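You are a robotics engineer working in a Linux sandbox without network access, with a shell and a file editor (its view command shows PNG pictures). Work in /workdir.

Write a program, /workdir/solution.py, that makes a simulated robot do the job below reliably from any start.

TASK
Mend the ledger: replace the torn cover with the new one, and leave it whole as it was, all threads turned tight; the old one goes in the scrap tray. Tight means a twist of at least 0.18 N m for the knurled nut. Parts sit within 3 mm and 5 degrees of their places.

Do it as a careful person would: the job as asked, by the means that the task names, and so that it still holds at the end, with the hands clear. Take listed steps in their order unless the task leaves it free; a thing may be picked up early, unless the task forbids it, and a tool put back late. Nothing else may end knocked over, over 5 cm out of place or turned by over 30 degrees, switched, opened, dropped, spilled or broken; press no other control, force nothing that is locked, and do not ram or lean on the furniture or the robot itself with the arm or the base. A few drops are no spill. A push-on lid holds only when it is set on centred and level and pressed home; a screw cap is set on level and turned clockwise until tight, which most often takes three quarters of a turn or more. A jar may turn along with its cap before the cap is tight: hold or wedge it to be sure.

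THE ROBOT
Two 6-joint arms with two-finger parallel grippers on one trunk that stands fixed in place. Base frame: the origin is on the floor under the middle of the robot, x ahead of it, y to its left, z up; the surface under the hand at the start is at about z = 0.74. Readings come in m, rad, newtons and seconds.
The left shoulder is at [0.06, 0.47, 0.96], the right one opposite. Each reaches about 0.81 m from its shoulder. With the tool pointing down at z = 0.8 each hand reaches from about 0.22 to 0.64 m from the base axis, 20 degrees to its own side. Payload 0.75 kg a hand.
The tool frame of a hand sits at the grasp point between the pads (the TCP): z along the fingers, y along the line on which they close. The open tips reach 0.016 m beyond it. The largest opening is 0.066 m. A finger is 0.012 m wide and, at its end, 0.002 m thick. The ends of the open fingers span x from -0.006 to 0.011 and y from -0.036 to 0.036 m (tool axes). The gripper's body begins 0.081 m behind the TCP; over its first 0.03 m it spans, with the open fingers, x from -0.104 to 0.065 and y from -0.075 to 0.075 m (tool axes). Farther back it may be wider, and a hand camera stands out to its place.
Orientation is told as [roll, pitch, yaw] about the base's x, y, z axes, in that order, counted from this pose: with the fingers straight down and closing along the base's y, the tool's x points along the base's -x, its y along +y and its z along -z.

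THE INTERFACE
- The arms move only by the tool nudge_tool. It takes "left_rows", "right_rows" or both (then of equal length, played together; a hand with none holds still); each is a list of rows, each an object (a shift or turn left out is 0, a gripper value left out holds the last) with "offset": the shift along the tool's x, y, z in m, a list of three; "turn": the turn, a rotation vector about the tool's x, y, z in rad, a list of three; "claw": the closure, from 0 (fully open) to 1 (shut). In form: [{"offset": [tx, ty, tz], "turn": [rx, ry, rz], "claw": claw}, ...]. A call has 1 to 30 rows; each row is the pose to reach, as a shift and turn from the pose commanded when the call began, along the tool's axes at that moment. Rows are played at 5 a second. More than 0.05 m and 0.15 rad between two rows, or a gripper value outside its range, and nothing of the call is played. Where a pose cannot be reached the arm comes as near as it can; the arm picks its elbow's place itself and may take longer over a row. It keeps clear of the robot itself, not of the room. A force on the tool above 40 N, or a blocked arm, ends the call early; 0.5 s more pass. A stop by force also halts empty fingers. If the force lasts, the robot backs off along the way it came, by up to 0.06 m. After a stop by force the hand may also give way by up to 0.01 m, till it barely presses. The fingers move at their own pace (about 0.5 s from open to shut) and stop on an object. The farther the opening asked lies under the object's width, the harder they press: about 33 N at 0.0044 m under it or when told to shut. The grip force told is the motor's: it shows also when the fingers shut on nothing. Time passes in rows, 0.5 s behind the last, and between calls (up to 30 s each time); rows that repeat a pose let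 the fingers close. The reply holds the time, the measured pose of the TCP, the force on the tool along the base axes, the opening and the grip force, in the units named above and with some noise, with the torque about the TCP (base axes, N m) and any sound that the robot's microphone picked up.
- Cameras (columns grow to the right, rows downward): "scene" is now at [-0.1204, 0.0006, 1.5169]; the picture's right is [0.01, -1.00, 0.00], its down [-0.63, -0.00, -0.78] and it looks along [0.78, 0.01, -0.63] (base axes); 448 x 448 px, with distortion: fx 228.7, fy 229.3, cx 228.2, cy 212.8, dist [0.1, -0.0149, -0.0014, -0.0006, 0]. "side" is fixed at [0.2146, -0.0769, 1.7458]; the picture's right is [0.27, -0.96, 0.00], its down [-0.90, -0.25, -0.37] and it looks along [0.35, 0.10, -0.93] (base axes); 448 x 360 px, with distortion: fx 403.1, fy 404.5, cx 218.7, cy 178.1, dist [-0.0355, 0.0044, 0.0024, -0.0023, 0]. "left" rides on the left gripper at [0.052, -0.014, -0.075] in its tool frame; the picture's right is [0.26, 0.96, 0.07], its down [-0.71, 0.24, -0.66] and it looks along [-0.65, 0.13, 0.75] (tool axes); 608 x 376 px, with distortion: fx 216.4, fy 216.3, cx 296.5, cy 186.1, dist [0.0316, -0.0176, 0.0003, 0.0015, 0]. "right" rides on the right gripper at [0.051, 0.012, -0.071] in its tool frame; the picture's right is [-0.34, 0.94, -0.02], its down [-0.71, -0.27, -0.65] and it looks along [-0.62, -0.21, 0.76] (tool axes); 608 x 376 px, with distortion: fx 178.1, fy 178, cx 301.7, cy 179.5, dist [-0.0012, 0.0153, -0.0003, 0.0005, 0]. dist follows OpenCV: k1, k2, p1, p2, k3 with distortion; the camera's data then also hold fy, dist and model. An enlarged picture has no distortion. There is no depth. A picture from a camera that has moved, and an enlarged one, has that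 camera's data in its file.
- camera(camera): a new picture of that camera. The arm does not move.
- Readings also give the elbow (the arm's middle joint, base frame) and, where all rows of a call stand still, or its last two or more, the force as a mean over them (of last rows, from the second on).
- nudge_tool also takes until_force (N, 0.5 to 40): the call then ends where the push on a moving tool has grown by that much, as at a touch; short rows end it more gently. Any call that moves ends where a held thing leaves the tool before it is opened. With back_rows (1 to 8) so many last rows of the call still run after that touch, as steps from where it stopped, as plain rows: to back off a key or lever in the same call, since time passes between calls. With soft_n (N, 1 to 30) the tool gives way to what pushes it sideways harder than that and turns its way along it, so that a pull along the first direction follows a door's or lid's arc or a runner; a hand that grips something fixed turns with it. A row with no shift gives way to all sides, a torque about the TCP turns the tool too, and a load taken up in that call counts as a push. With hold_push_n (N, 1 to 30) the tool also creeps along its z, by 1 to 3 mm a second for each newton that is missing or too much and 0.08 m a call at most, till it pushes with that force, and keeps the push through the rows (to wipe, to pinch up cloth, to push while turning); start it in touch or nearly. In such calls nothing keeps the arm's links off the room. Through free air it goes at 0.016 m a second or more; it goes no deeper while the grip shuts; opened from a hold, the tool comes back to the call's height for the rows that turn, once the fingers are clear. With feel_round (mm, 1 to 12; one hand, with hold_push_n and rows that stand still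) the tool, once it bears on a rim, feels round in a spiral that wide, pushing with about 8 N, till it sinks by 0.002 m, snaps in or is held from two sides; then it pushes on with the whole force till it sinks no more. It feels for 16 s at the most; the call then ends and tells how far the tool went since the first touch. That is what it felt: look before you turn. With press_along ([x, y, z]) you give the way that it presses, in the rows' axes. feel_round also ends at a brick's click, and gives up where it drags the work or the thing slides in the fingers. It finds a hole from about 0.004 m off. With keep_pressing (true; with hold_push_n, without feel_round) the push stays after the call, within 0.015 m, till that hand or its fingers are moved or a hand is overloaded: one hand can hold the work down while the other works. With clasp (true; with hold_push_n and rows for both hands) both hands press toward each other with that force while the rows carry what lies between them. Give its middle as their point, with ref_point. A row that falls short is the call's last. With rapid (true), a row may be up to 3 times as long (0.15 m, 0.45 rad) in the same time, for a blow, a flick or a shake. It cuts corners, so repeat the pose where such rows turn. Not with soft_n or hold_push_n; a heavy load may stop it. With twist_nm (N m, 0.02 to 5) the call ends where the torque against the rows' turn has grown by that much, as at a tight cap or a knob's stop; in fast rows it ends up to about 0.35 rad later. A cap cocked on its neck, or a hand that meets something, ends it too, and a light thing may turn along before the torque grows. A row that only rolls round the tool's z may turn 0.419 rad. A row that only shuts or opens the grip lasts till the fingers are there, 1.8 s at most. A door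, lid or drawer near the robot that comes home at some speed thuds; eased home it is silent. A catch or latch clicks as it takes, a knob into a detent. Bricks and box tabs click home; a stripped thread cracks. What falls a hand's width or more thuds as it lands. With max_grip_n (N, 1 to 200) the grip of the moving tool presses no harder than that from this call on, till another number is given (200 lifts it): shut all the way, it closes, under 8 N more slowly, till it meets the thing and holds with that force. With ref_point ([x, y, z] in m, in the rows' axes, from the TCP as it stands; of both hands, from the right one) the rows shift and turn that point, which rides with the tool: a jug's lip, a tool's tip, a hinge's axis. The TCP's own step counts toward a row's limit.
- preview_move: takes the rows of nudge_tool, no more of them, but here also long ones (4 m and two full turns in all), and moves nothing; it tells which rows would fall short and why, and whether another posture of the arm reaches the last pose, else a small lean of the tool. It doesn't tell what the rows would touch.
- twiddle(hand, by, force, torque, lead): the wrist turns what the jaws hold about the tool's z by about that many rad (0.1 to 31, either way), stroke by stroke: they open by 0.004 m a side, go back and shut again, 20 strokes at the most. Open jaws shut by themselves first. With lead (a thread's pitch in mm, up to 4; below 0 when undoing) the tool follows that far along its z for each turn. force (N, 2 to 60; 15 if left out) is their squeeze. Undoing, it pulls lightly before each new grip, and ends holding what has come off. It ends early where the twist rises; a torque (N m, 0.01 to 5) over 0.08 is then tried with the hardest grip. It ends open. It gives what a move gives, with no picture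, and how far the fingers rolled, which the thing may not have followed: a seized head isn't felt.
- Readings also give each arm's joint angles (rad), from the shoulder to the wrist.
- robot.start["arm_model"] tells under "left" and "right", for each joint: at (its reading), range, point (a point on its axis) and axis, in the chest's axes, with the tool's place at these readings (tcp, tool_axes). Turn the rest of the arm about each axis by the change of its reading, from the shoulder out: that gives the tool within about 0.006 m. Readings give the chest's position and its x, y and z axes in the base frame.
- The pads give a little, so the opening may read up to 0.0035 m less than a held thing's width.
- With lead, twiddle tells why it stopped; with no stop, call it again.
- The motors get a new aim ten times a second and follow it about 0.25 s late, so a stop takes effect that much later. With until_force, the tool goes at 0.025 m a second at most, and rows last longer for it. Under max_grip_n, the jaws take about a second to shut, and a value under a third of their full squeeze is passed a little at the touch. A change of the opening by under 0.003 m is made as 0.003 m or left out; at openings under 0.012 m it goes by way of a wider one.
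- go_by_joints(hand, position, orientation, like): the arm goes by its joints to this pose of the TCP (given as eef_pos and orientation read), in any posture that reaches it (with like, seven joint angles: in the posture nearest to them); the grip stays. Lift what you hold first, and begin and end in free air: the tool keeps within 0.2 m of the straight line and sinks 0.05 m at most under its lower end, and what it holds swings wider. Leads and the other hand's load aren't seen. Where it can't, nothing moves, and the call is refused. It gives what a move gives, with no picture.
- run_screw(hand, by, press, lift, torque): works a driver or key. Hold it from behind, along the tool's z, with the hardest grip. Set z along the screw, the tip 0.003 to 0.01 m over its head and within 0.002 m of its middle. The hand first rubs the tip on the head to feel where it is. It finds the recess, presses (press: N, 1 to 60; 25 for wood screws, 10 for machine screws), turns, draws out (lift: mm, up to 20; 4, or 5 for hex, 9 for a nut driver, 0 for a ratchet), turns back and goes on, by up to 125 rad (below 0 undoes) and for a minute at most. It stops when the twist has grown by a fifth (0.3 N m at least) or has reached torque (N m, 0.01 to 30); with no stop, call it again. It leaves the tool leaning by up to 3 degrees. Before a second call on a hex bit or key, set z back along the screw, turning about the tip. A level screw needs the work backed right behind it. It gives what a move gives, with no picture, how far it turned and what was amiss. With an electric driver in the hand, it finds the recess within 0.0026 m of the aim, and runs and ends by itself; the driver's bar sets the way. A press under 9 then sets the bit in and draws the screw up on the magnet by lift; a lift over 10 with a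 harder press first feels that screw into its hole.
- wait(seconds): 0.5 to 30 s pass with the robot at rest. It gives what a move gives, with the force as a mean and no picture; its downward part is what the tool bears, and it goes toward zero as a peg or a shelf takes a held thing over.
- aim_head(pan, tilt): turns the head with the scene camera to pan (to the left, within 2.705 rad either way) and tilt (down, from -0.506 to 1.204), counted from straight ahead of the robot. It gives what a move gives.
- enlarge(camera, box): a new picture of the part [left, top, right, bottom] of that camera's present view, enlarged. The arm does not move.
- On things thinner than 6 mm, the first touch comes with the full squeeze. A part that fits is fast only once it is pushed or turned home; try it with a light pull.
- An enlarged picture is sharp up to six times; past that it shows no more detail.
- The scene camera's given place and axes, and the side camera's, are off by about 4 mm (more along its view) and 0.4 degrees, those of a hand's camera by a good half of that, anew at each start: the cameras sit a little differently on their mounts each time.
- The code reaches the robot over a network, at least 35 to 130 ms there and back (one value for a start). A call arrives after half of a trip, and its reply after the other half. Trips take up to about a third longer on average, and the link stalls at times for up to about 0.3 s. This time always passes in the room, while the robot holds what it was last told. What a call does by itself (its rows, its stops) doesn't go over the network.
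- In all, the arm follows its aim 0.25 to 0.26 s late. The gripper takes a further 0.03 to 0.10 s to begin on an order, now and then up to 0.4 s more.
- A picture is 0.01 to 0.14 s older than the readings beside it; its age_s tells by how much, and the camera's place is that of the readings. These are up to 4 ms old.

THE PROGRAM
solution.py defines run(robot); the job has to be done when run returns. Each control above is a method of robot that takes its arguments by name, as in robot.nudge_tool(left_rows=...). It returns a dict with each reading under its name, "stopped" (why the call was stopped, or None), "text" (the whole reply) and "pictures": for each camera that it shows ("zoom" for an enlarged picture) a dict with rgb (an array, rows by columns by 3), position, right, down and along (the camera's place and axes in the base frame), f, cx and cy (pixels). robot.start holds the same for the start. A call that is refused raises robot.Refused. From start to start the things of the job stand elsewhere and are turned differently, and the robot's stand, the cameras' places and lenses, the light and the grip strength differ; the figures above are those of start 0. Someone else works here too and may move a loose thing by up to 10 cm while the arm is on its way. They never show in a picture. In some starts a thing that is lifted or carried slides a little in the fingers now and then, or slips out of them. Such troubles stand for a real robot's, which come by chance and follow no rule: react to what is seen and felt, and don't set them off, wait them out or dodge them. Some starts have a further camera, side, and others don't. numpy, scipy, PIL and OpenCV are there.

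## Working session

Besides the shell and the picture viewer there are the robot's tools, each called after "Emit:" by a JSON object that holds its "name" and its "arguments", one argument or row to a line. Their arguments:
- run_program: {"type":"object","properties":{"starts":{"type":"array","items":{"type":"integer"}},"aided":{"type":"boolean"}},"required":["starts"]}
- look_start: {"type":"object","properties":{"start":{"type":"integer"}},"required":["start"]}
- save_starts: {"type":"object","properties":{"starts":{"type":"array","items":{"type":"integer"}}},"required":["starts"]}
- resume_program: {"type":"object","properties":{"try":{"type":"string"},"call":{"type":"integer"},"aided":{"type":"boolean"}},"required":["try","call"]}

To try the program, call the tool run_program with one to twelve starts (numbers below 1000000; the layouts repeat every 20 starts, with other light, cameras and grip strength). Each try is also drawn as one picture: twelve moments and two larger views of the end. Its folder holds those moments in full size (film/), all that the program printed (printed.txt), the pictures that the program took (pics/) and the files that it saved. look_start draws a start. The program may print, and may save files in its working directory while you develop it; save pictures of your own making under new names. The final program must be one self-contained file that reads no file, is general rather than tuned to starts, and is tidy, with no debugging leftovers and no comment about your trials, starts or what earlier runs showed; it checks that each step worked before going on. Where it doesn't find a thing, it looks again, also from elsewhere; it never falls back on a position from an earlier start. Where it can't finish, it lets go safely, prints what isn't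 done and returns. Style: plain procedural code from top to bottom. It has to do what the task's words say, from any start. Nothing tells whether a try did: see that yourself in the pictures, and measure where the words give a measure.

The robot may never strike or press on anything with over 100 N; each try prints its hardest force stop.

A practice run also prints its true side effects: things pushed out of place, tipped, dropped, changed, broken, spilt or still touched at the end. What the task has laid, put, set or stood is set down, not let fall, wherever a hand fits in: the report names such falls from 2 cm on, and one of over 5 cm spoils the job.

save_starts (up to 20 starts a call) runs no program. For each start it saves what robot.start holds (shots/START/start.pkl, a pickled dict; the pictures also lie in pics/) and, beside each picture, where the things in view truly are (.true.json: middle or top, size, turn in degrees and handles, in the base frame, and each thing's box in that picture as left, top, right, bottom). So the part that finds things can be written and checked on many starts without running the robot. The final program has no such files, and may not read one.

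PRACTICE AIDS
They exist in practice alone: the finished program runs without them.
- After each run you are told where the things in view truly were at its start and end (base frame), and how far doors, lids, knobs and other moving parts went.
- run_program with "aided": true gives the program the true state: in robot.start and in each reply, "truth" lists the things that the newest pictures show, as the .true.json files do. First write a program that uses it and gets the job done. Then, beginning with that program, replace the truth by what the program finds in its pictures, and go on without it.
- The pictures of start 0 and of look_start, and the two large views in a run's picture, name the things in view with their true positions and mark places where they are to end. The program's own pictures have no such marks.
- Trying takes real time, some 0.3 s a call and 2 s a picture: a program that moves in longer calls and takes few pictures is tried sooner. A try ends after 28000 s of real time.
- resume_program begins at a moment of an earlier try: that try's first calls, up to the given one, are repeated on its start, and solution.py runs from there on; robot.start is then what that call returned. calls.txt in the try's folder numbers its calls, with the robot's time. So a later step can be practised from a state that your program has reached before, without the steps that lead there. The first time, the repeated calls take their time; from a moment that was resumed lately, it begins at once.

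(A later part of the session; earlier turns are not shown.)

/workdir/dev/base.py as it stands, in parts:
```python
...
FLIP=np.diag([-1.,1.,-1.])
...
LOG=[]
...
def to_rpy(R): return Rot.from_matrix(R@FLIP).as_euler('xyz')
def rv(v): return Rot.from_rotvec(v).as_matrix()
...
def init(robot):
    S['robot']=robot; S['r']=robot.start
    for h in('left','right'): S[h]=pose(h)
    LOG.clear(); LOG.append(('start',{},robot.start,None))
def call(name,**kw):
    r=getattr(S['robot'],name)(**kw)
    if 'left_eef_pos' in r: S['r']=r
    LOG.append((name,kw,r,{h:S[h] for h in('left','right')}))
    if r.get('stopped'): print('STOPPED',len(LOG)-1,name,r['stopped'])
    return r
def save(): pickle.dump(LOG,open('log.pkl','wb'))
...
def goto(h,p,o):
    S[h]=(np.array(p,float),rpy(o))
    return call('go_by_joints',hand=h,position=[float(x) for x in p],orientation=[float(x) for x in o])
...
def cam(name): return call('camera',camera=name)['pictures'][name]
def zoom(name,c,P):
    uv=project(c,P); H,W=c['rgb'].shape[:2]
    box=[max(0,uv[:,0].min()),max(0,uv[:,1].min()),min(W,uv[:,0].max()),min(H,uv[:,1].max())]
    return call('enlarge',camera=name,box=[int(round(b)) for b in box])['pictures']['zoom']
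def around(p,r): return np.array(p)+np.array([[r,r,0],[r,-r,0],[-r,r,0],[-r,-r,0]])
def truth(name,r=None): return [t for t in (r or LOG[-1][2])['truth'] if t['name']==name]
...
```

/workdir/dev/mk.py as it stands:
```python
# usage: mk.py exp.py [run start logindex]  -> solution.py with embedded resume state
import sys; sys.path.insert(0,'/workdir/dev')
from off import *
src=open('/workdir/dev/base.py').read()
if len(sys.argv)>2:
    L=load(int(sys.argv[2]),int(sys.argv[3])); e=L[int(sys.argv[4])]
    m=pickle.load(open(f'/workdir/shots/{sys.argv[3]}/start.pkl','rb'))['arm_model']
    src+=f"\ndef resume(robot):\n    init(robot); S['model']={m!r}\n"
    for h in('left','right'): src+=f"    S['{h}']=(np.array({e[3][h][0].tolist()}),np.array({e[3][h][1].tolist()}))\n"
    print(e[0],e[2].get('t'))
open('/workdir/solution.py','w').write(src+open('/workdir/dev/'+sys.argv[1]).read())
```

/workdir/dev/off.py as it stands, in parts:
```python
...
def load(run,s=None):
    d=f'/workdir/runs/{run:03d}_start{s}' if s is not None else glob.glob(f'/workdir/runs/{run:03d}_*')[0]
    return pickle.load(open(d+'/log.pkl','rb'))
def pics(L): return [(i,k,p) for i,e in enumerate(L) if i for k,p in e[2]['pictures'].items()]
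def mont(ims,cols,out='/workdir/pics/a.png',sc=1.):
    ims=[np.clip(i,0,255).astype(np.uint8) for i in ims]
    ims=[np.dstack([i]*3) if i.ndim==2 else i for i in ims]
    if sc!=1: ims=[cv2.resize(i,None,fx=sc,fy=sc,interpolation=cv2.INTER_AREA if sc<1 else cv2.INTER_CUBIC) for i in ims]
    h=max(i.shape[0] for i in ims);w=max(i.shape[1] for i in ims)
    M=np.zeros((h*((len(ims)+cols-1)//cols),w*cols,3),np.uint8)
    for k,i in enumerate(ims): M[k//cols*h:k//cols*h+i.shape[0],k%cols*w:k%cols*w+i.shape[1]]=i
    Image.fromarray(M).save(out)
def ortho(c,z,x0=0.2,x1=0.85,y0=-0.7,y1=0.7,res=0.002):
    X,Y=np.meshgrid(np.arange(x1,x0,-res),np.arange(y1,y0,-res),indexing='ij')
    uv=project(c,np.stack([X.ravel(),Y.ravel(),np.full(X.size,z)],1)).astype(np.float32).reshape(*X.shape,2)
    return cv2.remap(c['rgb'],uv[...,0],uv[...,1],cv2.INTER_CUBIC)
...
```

View /workdir/pics/a.png

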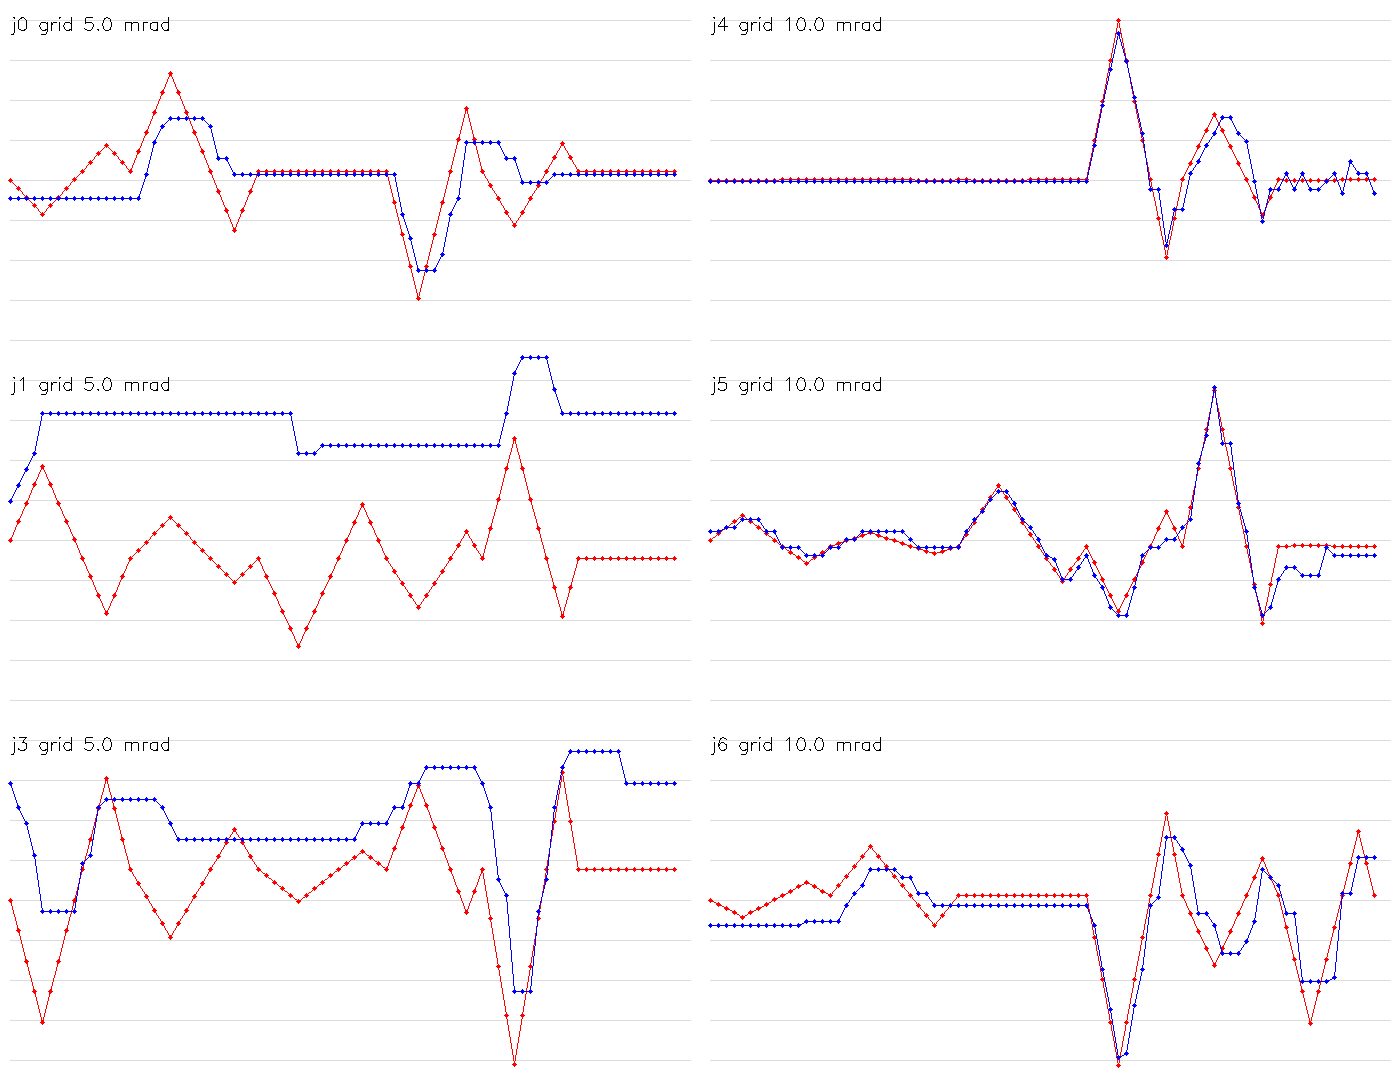

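```bash
cd /workdir
cat > dev/e5.py <<'EOF'
def run(robot):
    init(robot)
    goto('left',[0.28,0.52,1.04],[0,0,0])
    goto('right',[0.28,-0.52,1.04],[0,0,0])
    r=call('aim_head',pan=0,tilt=0.9)
    c=cam('scene')
    T=LOG[-1][2]
    zoom('scene',c,around([0.52,-0.18,0.75],0.3))
    zoom('scene',c,around([0.5,0.28,0.75],0.28))
    for n in('torn cover','new cover'):
        zoom('scene',c,around(truth(n,T)[0]['centre'],0.15))
    zoom('scene',c,around([t for t in truth('scrap tray',T) if 'top' in t][0]['top'],0.19))
    C=np.array(truth('torn cover',T)[0]['centre'])
    for h,sg in(('right',-1),('left',1)):
        sh=np.array([0.06,0.47*sg,C[2]]); d=C-sh; a=np.arctan2(d[1],d[0]); A=rv([0,0,a]); b=min(np.linalg.norm(d)-0.08,0.47)
        for dr,dt,z,yaw,pit,rol in [(0,0,.17,0,.2,0),(0.03,0,.09,1.1,0,0),(0,-.1,.10,.5,0,-.35),(-.06,0,.08,0,-.3,0),(0,.1,.10,-.5,0,.35),(0.03,0,.09,-1.1,0,0),(0,0,.09,0,.4,0),(-.1,0,.19,0,0.1,0),(0,-.1,.12,.4,0.2,.3),(0,.1,.12,-.4,0.2,-.3)]:
            goto(h,sh+A@[b+dr,dt,z],to_rpy(A@rv([rol,pit,0])@rv([0,0,yaw])@FLIP)); c=cam(h)
        goto(h,[0.28,0.52*sg,1.04],[0,0,0])
    save()
EOF
python3 dev/mk.py e5.py
```

```text
(no output)
```

Emit:
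{"name": "run_program", "arguments": {
  "starts": [10,11,12,13,14,15,16,17,18,19,22,25],
  "aided": true
}}

```text
start 10: the program ran to its end; ended at 41 s after 51 calls; force stops 0; side effects: none; picture: runs/009_start10/film.png
truly, at the start (base frame, m): back board middle [0.497, -0.111, 0.767], turned -98.0 degrees; page section middle [0.497, -0.112, 0.748], turned -98.0 degrees; page section middle [0.497, -0.112, 0.757], turned -98.0 degrees; page section middle [0.497, -0.112, 0.765], turned -98.0 degrees; new cover middle [0.476, -0.186, 0.744], turned -111.0 degrees; knurled nut middle [0.429, -0.163, 0.793], turned 135.0 degrees; knurled nut middle [0.548, -0.179, 0.794], turned 121.0 degrees; torn cover middle [0.497, -0.111, 0.777], turned -98.0 degrees; scrap tray top [0.547, 0.135, 0.74], turned 172.0 degrees; partition middle [0.619, -0.55, 0.82], turned -87.0 degrees; partition middle [0.666, -0.547, 0.82], turned -87.0 degrees; grooved shelf middle [0.464, -0.637, 0.755], turned -87.0 degrees; scrap tray middle [0.547, 0.135, 0.755], turned 172.0 degrees; partition middle [0.627, -0.687, 0.82], turned -87.0 degrees; partition stand middle [0.647, -0.618, 0.749], turned -87.0 degrees
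truly, at the end (base frame, m): back board middle [0.497, -0.111, 0.767], turned -98.0 degrees; page section middle [0.497, -0.112, 0.748], turned -98.0 degrees; page section middle [0.497, -0.112, 0.757], turned -98.0 degrees; page section middle [0.497, -0.112, 0.765], turned -98.0 degrees; new cover middle [0.476, -0.186, 0.744], turned -111.0 degrees; knurled nut middle [0.429, -0.163, 0.793], turned 135.0 degrees; knurled nut middle [0.548, -0.179, 0.794], turned 121.0 degrees; torn cover middle [0.497, -0.111, 0.777], turned -98.0 degrees; scrap tray top [0.547, 0.135, 0.74], turned 172.0 degrees; guide card middle [0.357, 0.678, 0.79], turned -87.0 degrees; guide card middle [0.355, 0.714, 0.79], turned -87.0 degrees; guide card middle [0.353, 0.751, 0.79], turned -87.0 degrees; grooved shelf middle [0.464, -0.637, 0.755], turned -87.0 degrees; guide card middle [0.351, 0.788, 0.79], turned -87.0 degrees; guide stand middle [0.35, 0.789, 0.749], turned -87.0 degrees; guide card middle [0.348, 0.824, 0.79], turned -87.0 degrees

start 11: the program ran to its end; ended at 43 s after 51 calls; force stops 0; side effects: none; picture: runs/009_start11/film.png
truly, at the start (base frame, m): back board middle [0.452, 0.029, 0.775], turned -85.0 degrees; page section middle [0.452, 0.027, 0.754], turned -85.0 degrees; page section middle [0.452, 0.027, 0.764], turned -85.0 degrees; new cover middle [0.461, -0.142, 0.754], turned -85.0 degrees; knurled nut middle [0.392, -0.043, 0.805], turned 179.0 degrees; knurled nut middle [0.523, -0.032, 0.803], turned -85.0 degrees; torn cover middle [0.452, 0.029, 0.787], turned -85.0 degrees; scrap tray top [0.553, 0.345, 0.75], turned -81.0 degrees; scrap tray middle [0.553, 0.345, 0.764], turned -81.0 degrees; guide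 card middle [0.407, 0.589, 0.795], turned -94.0 degrees
truly, at the end (base frame, m): back board middle [0.452, 0.029, 0.775], turned -85.0 degrees; page section middle [0.452, 0.027, 0.754], turned -85.0 degrees; page section middle [0.452, 0.027, 0.764], turned -85.0 degrees; page section middle [0.452, 0.027, 0.773], turned -85.0 degrees; new cover middle [0.461, -0.142, 0.754], turned -85.0 degrees; knurled nut middle [0.392, -0.043, 0.805], turned 179.0 degrees; knurled nut middle [0.523, -0.032, 0.803], turned -85.0 degrees; torn cover middle [0.452, 0.029, 0.787], turned -85.0 degrees; scrap tray top [0.553, 0.345, 0.75], turned -81.0 degrees; guide card middle [0.407, 0.589, 0.795], turned -94.0 degrees; guide card middle [0.409, 0.622, 0.795], turned -94.0 degrees; guide card middle [0.412, 0.656, 0.795], turned -94.0 degrees; guide card middle [0.414, 0.69, 0.795], turned -94.0 degrees; guide card middle [0.417, 0.724, 0.795], turned -94.0 degrees; guide stand middle [0.414, 0.691, 0.758], turned -94.0 degrees; partition middle [0.542, -0.641, 0.828], turned -91.0 degrees

start 12: the program ran to its end; ended at 44 s after 51 calls; force stops 0; side effects: none; picture: runs/009_start12/film.png
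truly, at the start (base frame, m): back board middle [0.453, -0.012, 0.767], turned -103.0 degrees; page section middle [0.452, -0.013, 0.748], turned -103.0 degrees; page section middle [0.452, -0.013, 0.757], turned -103.0 degrees; page section middle [0.452, -0.013, 0.765], turned -103.0 degrees; new cover middle [0.408, -0.293, 0.748], turned -93.0 degrees; knurled nut middle [0.38, -0.057, 0.792], turned -103.0 degrees; knurled nut middle [0.497, -0.085, 0.793], turned -158.0 degrees; torn cover middle [0.453, -0.012, 0.777], turned -103.0 degrees; scrap tray top [0.511, 0.241, 0.744], turned -98.0 degrees; scrap tray middle [0.511, 0.241, 0.759], turned -98.0 degrees
truly, at the end (base frame, m): back board middle [0.453, -0.012, 0.767], turned -103.0 degrees; page section middle [0.452, -0.013, 0.748], turned -103.0 degrees; page section middle [0.452, -0.013, 0.757], turned -103.0 degrees; page section middle [0.452, -0.013, 0.765], turned -103.0 degrees; new cover middle [0.408, -0.293, 0.748], turned -93.0 degrees; knurled nut middle [0.38, -0.057, 0.792], turned -103.0 degrees; knurled nut middle [0.497, -0.085, 0.793], turned -158.0 degrees; torn cover middle [0.453, -0.012, 0.777], turned -103.0 degrees; scrap tray top [0.511, 0.241, 0.744], turned -98.0 degrees; guide card middle [0.382, 0.578, 0.797], turned -93.0 degrees; guide card middle [0.384, 0.617, 0.797], turned -93.0 degrees; guide card middle [0.386, 0.656, 0.797], turned -93.0 degrees; guide card middle [0.388, 0.695, 0.797], turned -93.0 degrees; guide card middle [0.39, 0.734, 0.797], turned -93.0 degrees; partition middle [0.513, -0.668, 0.823], turned -93.0 degrees; guide stand middle [0.388, 0.695, 0.754], turned -93.0 degrees

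start 13: the program ran to its end; ended at 41 s after 51 calls; force stops 0; side effects: none; picture: runs/009_start13/film.png
truly, at the start (base frame, m): back board middle [0.421, -0.034, 0.772], turned -76.0 degrees; page section middle [0.422, -0.035, 0.752], turned -76.0 degrees; page section middle [0.422, -0.035, 0.761], turned -76.0 degrees; page section middle [0.422, -0.035, 0.77], turned -76.0 degrees; new cover middle [0.56, -0.306, 0.752], turned -76.0 degrees; knurled nut middle [0.376, -0.11, 0.798], turned -76.0 degrees; knurled nut middle [0.497, -0.081, 0.799], turned 78.0 degrees; torn cover middle [0.421, -0.034, 0.783], turned -76.0 degrees; scrap tray top [0.407, 0.254, 0.747], turned -88.0 degrees; scrap tray middle [0.407, 0.254, 0.76], turned -88.0 degrees; leaflet middle [0.73, 0.048, 0.873], turned -87.0 degrees
truly, at the end (base frame, m): back board middle [0.421, -0.034, 0.772], turned -76.0 degrees; page section middle [0.422, -0.035, 0.752], turned -76.0 degrees; page section middle [0.422, -0.035, 0.761], turned -76.0 degrees; page section middle [0.422, -0.035, 0.77], turned -76.0 degrees; new cover middle [0.56, -0.306, 0.752], turned -76.0 degrees; knurled nut middle [0.376, -0.11, 0.798], turned -76.0 degrees; knurled nut middle [0.497, -0.081, 0.799], turned 78.0 degrees; torn cover middle [0.421, -0.034, 0.783], turned -76.0 degrees; scrap tray top [0.407, 0.254, 0.747], turned -88.0 degrees; guide card middle [0.289, 0.517, 0.793], turned -115.0 degrees; guide card middle [0.304, 0.547, 0.793], turned -115.0 degrees; guide card middle [0.318, 0.577, 0.793], turned -115.0 degrees; guide card middle [0.332, 0.607, 0.793], turned -115.0 degrees; guide card middle [0.346, 0.638, 0.793], turned -115.0 degrees; guide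 stand middle [0.332, 0.608, 0.756], turned -115.0 degrees; guide card middle [0.36, 0.668, 0.793], turned -115.0 degrees

start 14: the program ran to its end; ended at 44 s after 51 calls; force stops 0; side effects: none; picture: runs/009_start14/film.png
truly, at the start (base frame, m): back board middle [0.423, -0.015, 0.779], turned -103.0 degrees; page section middle [0.423, -0.016, 0.76], turned -103.0 degrees; page section middle [0.423, -0.016, 0.769], turned -103.0 degrees; page section middle [0.423, -0.016, 0.777], turned -103.0 degrees; new cover middle [0.457, -0.093, 0.756], turned -92.0 degrees; knurled nut middle [0.353, -0.059, 0.805], turned 12.0 degrees; knurled nut middle [0.466, -0.085, 0.803], turned -103.0 degrees; torn cover middle [0.423, -0.015, 0.789], turned -103.0 degrees; scrap tray top [0.554, 0.241, 0.753], turned -112.0 degrees; scrap tray middle [0.554, 0.241, 0.767], turned -112.0 degrees
truly, at the end (base frame, m): back board middle [0.423, -0.015, 0.779], turned -103.0 degrees; page section middle [0.423, -0.016, 0.76], turned -103.0 degrees; page section middle [0.423, -0.016, 0.769], turned -103.0 degrees; page section middle [0.423, -0.016, 0.777], turned -103.0 degrees; new cover middle [0.457, -0.093, 0.756], turned -92.0 degrees; knurled nut middle [0.353, -0.059, 0.805], turned 12.0 degrees; knurled nut middle [0.466, -0.085, 0.803], turned -103.0 degrees; torn cover middle [0.423, -0.015, 0.789], turned -103.0 degrees; scrap tray top [0.554, 0.241, 0.753], turned -112.0 degrees; grooved shelf middle [0.424, -0.646, 0.769], turned -95.0 degrees; guide card middle [0.502, 0.645, 0.802], turned -94.0 degrees; guide card middle [0.505, 0.681, 0.802], turned -94.0 degrees; guide card middle [0.507, 0.717, 0.802], turned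 -94.0 degrees; partition middle [0.598, -0.612, 0.832], turned -94.0 degrees; guide card middle [0.51, 0.753, 0.802], turned -94.0 degrees; guide card middle [0.513, 0.789, 0.802], turned -94.0 degrees

start 15: the program ran to its end; ended at 43 s after 51 calls; force stops 0; side effects: none; picture: runs/009_start15/film.png
truly, at the start (base frame, m): back board middle [0.467, -0.163, 0.76], turned -142.0 degrees; page section middle [0.465, -0.165, 0.741], turned -142.0 degrees; page section middle [0.465, -0.164, 0.75], turned -142.0 degrees; page section middle [0.465, -0.164, 0.758], turned -142.0 degrees; new cover middle [0.446, -0.294, 0.738], turned -104.0 degrees; knurled nut middle [0.383, -0.154, 0.785], turned 51.0 degrees; knurled nut middle [0.456, -0.246, 0.786], turned -142.0 degrees; torn cover middle [0.467, -0.163, 0.77], turned -142.0 degrees; scrap tray top [0.525, 0.177, 0.735], turned -102.0 degrees; scrap tray middle [0.525, 0.177, 0.748], turned -102.0 degrees; partition middle [0.531, -0.655, 0.814], turned -96.0 degrees; partition middle [0.577, -0.66, 0.814], turned -96.0 degrees
truly, at the end (base frame, m): back board middle [0.467, -0.163, 0.76], turned -142.0 degrees; page section middle [0.465, -0.165, 0.741], turned -142.0 degrees; page section middle [0.465, -0.164, 0.75], turned -142.0 degrees; page section middle [0.465, -0.164, 0.758], turned -142.0 degrees; new cover middle [0.446, -0.294, 0.738], turned -104.0 degrees; knurled nut middle [0.383, -0.154, 0.785], turned 51.0 degrees; knurled nut middle [0.456, -0.246, 0.786], turned -142.0 degrees; torn cover middle [0.467, -0.163, 0.77], turned -142.0 degrees; scrap tray top [0.525, 0.177, 0.735], turned -102.0 degrees; guide card middle [0.464, 0.609,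 0.781], turned -96.0 degrees; guide card middle [0.467, 0.643, 0.781], turned -96.0 degrees; guide card middle [0.471, 0.677, 0.781], turned -96.0 degrees; partition middle [0.531, -0.655, 0.814], turned -96.0 degrees; grooved shelf middle [0.363, -0.714, 0.75], turned -96.0 degrees; guide card middle [0.474, 0.711, 0.781], turned -96.0 degrees; partition middle [0.577, -0.66, 0.814], turned -96.0 degrees

start 16: the program ran to its end; ended at 43 s after 51 calls; force stops 0; side effects: none; picture: runs/009_start16/film.png
truly, at the start (base frame, m): back board middle [0.449, -0.043, 0.778], turned -105.0 degrees; page section middle [0.449, -0.045, 0.757], turned -105.0 degrees; page section middle [0.449, -0.045, 0.767], turned -105.0 degrees; page section middle [0.449, -0.045, 0.776], turned -105.0 degrees; new cover middle [0.456, -0.226, 0.754], turned -84.0 degrees; knurled nut middle [0.368, -0.09, 0.807], turned -105.0 degrees; knurled nut middle [0.495, -0.124, 0.808], turned 59.0 degrees; torn cover middle [0.449, -0.043, 0.789], turned -105.0 degrees; scrap tray top [0.449, 0.289, 0.75], turned -98.0 degrees; scrap tray middle [0.449, 0.289, 0.764], turned -98.0 degrees; guide card middle [0.352, 0.509, 0.8], turned -63.0 degrees
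truly, at the end (base frame, m): back board middle [0.449, -0.043, 0.778], turned -105.0 degrees; page section middle [0.449, -0.045, 0.757], turned -105.0 degrees; page section middle [0.449, -0.045, 0.767], turned -105.0 degrees; page section middle [0.449, -0.045, 0.776], turned -105.0 degrees; new cover middle [0.456, -0.226, 0.754], turned -84.0 degrees; knurled nut middle [0.368, -0.09, 0.807], turned -105.0 degrees; knurled nut middle [0.495, -0.124, 0.808], turned 59.0 degrees; torn cover middle [0.449, -0.043, 0.789], turned -105.0 degrees; scrap tray top [0.449, 0.289, 0.75], turned -98.0 degrees; guide card middle [0.336, 0.541, 0.8], turned -63.0 degrees; guide card middle [0.319, 0.574, 0.8], turned -63.0 degrees; guide card middle [0.352, 0.509, 0.8], turned -63.0 degrees; guide card middle [0.303, 0.607, 0.8], turned -63.0 degrees; guide card middle [0.286, 0.64, 0.8], turned -63.0 degrees; guide card middle [0.269, 0.673, 0.8], turned -63.0 degrees; guide stand middle [0.302, 0.608, 0.759], turned -63.0 degrees

start 17: the program ran to its end; ended at 43 s after 51 calls; force stops 0; side effects: none; picture: runs/009_start17/film.png
truly, at the start (base frame, m): back board middle [0.515, -0.082, 0.765], turned -97.0 degrees; page section middle [0.515, -0.084, 0.746], turned -97.0 degrees; page section middle [0.515, -0.084, 0.755], turned -97.0 degrees; page section middle [0.515, -0.084, 0.764], turned -97.0 degrees; new cover middle [0.612, -0.277, 0.745], turned -67.0 degrees; knurled nut middle [0.445, -0.137, 0.793], turned -38.0 degrees; knurled nut middle [0.569, -0.153, 0.792], turned -97.0 degrees; torn cover middle [0.515, -0.082, 0.776], turned -97.0 degrees; scrap tray top [0.518, 0.233, 0.741], turned -61.0 degrees; scrap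 tray middle [0.518, 0.233, 0.755], turned -61.0 degrees
truly, at the end (base frame, m): back board middle [0.515, -0.082, 0.765], turned -97.0 degrees; page section middle [0.515, -0.084, 0.746], turned -97.0 degrees; page section middle [0.515, -0.084, 0.755], turned -97.0 degrees; page section middle [0.515, -0.084, 0.764], turned -97.0 degrees; new cover middle [0.612, -0.277, 0.745], turned -67.0 degrees; knurled nut middle [0.445, -0.137, 0.793], turned -38.0 degrees; knurled nut middle [0.569, -0.153, 0.792], turned -97.0 degrees; torn cover middle [0.515, -0.082, 0.776], turned -97.0 degrees; scrap tray top [0.518, 0.233, 0.741], turned -61.0 degrees; guide card middle [0.424, 0.595, 0.787], turned -90.0 degrees; guide card middle [0.424, 0.629, 0.787], turned -90.0 degrees; guide card middle [0.424, 0.662, 0.787], turned -90.0 degrees; guide card middle [0.424, 0.696, 0.787], turned -90.0 degrees; guide card middle [0.424, 0.73, 0.787], turned -90.0 degrees; guide stand middle [0.424, 0.697, 0.749], turned -90.0 degrees; guide card middle [0.424, 0.764, 0.787], turned -90.0 degrees

start 18: the program ran to its end; ended at 44 s after 51 calls; force stops 0; side effects: none; picture: runs/009_start18/film.png
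truly, at the start (base frame, m): back board middle [0.478, -0.204, 0.763], turned -116.0 degrees; page section middle [0.477, -0.206, 0.744], turned -116.0 degrees; page section middle [0.477, -0.205, 0.753], turned -116.0 degrees; page section middle [0.477, -0.205, 0.762], turned -116.0 degrees; new cover middle [0.51, -0.333, 0.74], turned -120.0 degrees; knurled nut middle [0.395, -0.233, 0.792], turned -116.0 degrees; knurled nut middle [0.507, -0.286, 0.793], turned 131.0 degrees; torn cover middle [0.478, -0.203, 0.774], turned -116.0 degrees; scrap tray top [0.465, 0.159, 0.736], turned -119.0 degrees; scrap tray middle [0.465, 0.159, 0.749], turned -119.0 degrees; partition middle [0.474, -0.743, 0.815], turned -96.0 degrees
truly, at the end (base frame, m): back board middle [0.478, -0.204, 0.763], turned -116.0 degrees; page section middle [0.477, -0.206, 0.744], turned -116.0 degrees; page section middle [0.477, -0.205, 0.753], turned -116.0 degrees; page section middle [0.477, -0.205, 0.762], turned -116.0 degrees; new cover middle [0.51, -0.333, 0.74], turned -120.0 degrees; knurled nut middle [0.395, -0.233, 0.792], turned -116.0 degrees; knurled nut middle [0.507, -0.286, 0.793], turned 131.0 degrees; torn cover middle [0.478, -0.203, 0.774], turned -116.0 degrees; scrap tray top [0.465, 0.159, 0.736], turned -119.0 degrees; guide card middle [0.402, 0.512, 0.787], turned -96.0 degrees; guide card middle [0.406, 0.549, 0.787], turned -96.0 degrees; guide card middle [0.409, 0.586, 0.787], turned -96.0 degrees; guide card middle [0.413, 0.624, 0.787], turned -96.0 degrees; guide card middle [0.417, 0.661, 0.787], turned -96.0 degrees; guide stand middle [0.413, 0.625, 0.745], turned -96.0 degrees; guide card middle [0.42, 0.698, 0.787], turned -96.0 degrees

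start 19: the program ran to its end; ended at 41 s after 51 calls; force stops 0; side effects: none; picture: runs/009_start19/film.png
truly, at the start (base frame, m): back board middle [0.423, 0.062, 0.772], turned -93.0 degrees; page section middle [0.423, 0.061, 0.752], turned -93.0 degrees; page section middle [0.423, 0.061, 0.761], turned -93.0 degrees; page section middle [0.423, 0.061, 0.77], turned -93.0 degrees; new cover middle [0.58, -0.249, 0.752], turned -83.0 degrees; knurled nut middle [0.358, 0.004, 0.8], turned 123.0 degrees; knurled nut middle [0.481, -0.004, 0.799], turned -169.0 degrees; torn cover middle [0.423, 0.062, 0.783], turned -93.0 degrees; scrap tray top [0.481, 0.324, 0.748], turned -84.0 degrees; scrap tray middle [0.481, 0.324, 0.76], turned -84.0 degrees
truly, at the end (base frame, m): back board middle [0.423, 0.062, 0.772], turned -93.0 degrees; page section middle [0.423, 0.061, 0.752], turned -93.0 degrees; page section middle [0.423, 0.061, 0.761], turned -93.0 degrees; page section middle [0.423, 0.061, 0.77], turned -93.0 degrees; new cover middle [0.58, -0.249, 0.752], turned -83.0 degrees; knurled nut middle [0.358, 0.004, 0.8], turned 123.0 degrees; knurled nut middle [0.481, -0.004, 0.799], turned -169.0 degrees; torn cover middle [0.423, 0.062, 0.783], turned -93.0 degrees; scrap tray top [0.481, 0.324, 0.748], turned -84.0 degrees; guide card middle [0.464, 0.59, 0.8], turned -102.0 degrees; guide card middle [0.472, 0.628, 0.8], turned -102.0 degrees; partition middle [0.534, -0.617, 0.827], turned -95.0 degrees; grooved shelf middle [0.356, -0.696, 0.765], turned -107.0 degrees; guide card middle [0.48, 0.665, 0.8], turned -102.0 degrees; guide card middle [0.488, 0.702, 0.8], turned -102.0 degrees; partition middle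 [0.58, -0.621, 0.827], turned -95.0 degrees

start 22: the program ran to its end; ended at 42 s after 51 calls; force stops 0; side effects: none; picture: runs/009_start22/film.png
truly, at the start (base frame, m): back board middle [0.519, -0.246, 0.779], turned -79.0 degrees; page section middle [0.519, -0.248, 0.759], turned -79.0 degrees; page section middle [0.519, -0.248, 0.769], turned -79.0 degrees; page section middle [0.519, -0.248, 0.778], turned -79.0 degrees; new cover middle [0.616, -0.31, 0.755], turned -102.0 degrees; knurled nut middle [0.469, -0.321, 0.806], turned -79.0 degrees; knurled nut middle [0.593, -0.297, 0.807], turned 30.0 degrees; torn cover middle [0.519, -0.246, 0.79], turned -79.0 degrees; scrap tray top [0.484, 0.165, 0.751], turned -66.0 degrees; scrap tray middle [0.484, 0.165, 0.765], turned -66.0 degrees; grooved shelf middle [0.45, -0.675, 0.767], turned -102.0 degrees; partition middle [0.626, -0.646, 0.831], turned -89.0 degrees; partition middle [0.673, -0.645, 0.831], turned -89.0 degrees
truly, at the end (base frame, m): back board middle [0.519, -0.246, 0.779], turned -79.0 degrees; page section middle [0.519, -0.248, 0.759], turned -79.0 degrees; page section middle [0.519, -0.248, 0.769], turned -79.0 degrees; page section middle [0.519, -0.248, 0.778], turned -79.0 degrees; new cover middle [0.616, -0.31, 0.755], turned -102.0 degrees; knurled nut middle [0.469, -0.321, 0.806], turned -79.0 degrees; knurled nut middle [0.593, -0.297, 0.807], turned 30.0 degrees; torn cover middle [0.519, -0.246, 0.79], turned -79.0 degrees; scrap tray top [0.484, 0.165, 0.751], turned -66.0 degrees; guide card middle [0.405, 0.602, 0.796], turned -89.0 degrees; guide card middle [0.404, 0.636, 0.796], turned -89.0 degrees; guide card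 middle [0.403, 0.669, 0.796], turned -89.0 degrees; guide card middle [0.403, 0.702, 0.796], turned -89.0 degrees; guide card middle [0.402, 0.736, 0.796], turned -89.0 degrees; guide stand middle [0.403, 0.704, 0.759], turned -89.0 degrees; grooved shelf middle [0.45, -0.675, 0.767], turned -102.0 degrees

start 25: the program ran to its end; ended at 41 s after 51 calls; force stops 0; side effects: none; picture: runs/009_start25/film.png
truly, at the start (base frame, m): back board middle [0.462, -0.11, 0.765], turned -84.0 degrees; page section middle [0.462, -0.111, 0.744], turned -84.0 degrees; page section middle [0.462, -0.111, 0.754], turned -84.0 degrees; page section middle [0.462, -0.111, 0.763], turned -84.0 degrees; new cover middle [0.495, -0.151, 0.74], turned -89.0 degrees; knurled nut middle [0.405, -0.181, 0.794], turned 179.0 degrees; knurled nut middle [0.532, -0.168, 0.792], turned -84.0 degrees; torn cover middle [0.462, -0.11, 0.776], turned -84.0 degrees; scrap tray top [0.462, 0.22, 0.736], turned -72.0 degrees; scrap tray middle [0.462, 0.22, 0.75], turned -72.0 degrees
truly, at the end (base frame, m): back board middle [0.462, -0.11, 0.765], turned -84.0 degrees; page section middle [0.462, -0.111, 0.744], turned -84.0 degrees; page section middle [0.462, -0.111, 0.754], turned -84.0 degrees; page section middle [0.462, -0.111, 0.763], turned -84.0 degrees; new cover middle [0.495, -0.151, 0.74], turned -89.0 degrees; knurled nut middle [0.405, -0.181, 0.794], turned 179.0 degrees; knurled nut middle [0.532, -0.168, 0.792], turned -84.0 degrees; torn cover middle [0.462, -0.11, 0.776], turned -84.0 degrees; scrap tray top [0.462, 0.22, 0.736], turned -72.0 degrees; guide card middle [0.356, 0.624, 0.786], turned -84.0 degrees; guide card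 middle [0.352, 0.661, 0.786], turned -84.0 degrees; guide card middle [0.348, 0.698, 0.786], turned -84.0 degrees; guide card middle [0.345, 0.734, 0.786], turned -84.0 degrees; guide card middle [0.341, 0.771, 0.786], turned -84.0 degrees; guide stand middle [0.345, 0.736, 0.745], turned -84.0 degrees; guide card middle [0.337, 0.808, 0.786], turned -84.0 degrees
```

```bash
cd /workdir/dev
python3 -c "
from off import *
ims=[]
for s in (10,12,13,14,15,16,17,18,19):
    P=pics(load(9,s))
    o=ortho(P[0][2],0.745,res=0.0023)
    for k in (2,1):
        a=ortho(P[k][2],0.745,res=0.0023); m=cv2.erode((a.sum(2)>0).astype(np.uint8),np.ones((5,5)))>0; o[m]=a[m]
    for y in(0.47,-0.47): cv2.circle(o,(int((0.7-y)/0.0023),int((0.85-0.06)/0.0023)),int(0.59/0.0023),(0,255,0),1)
    ims.append(o)
mont(ims,3)
P=pics(load(9,10))+pics(load(9,22))
mont([P[k][2]['rgb'] for k in list(range(6,14))+list(range(16,20))+list(range(42,46))],4,'../pics/b.png',0.7)
"
```

```text
(no output)
```

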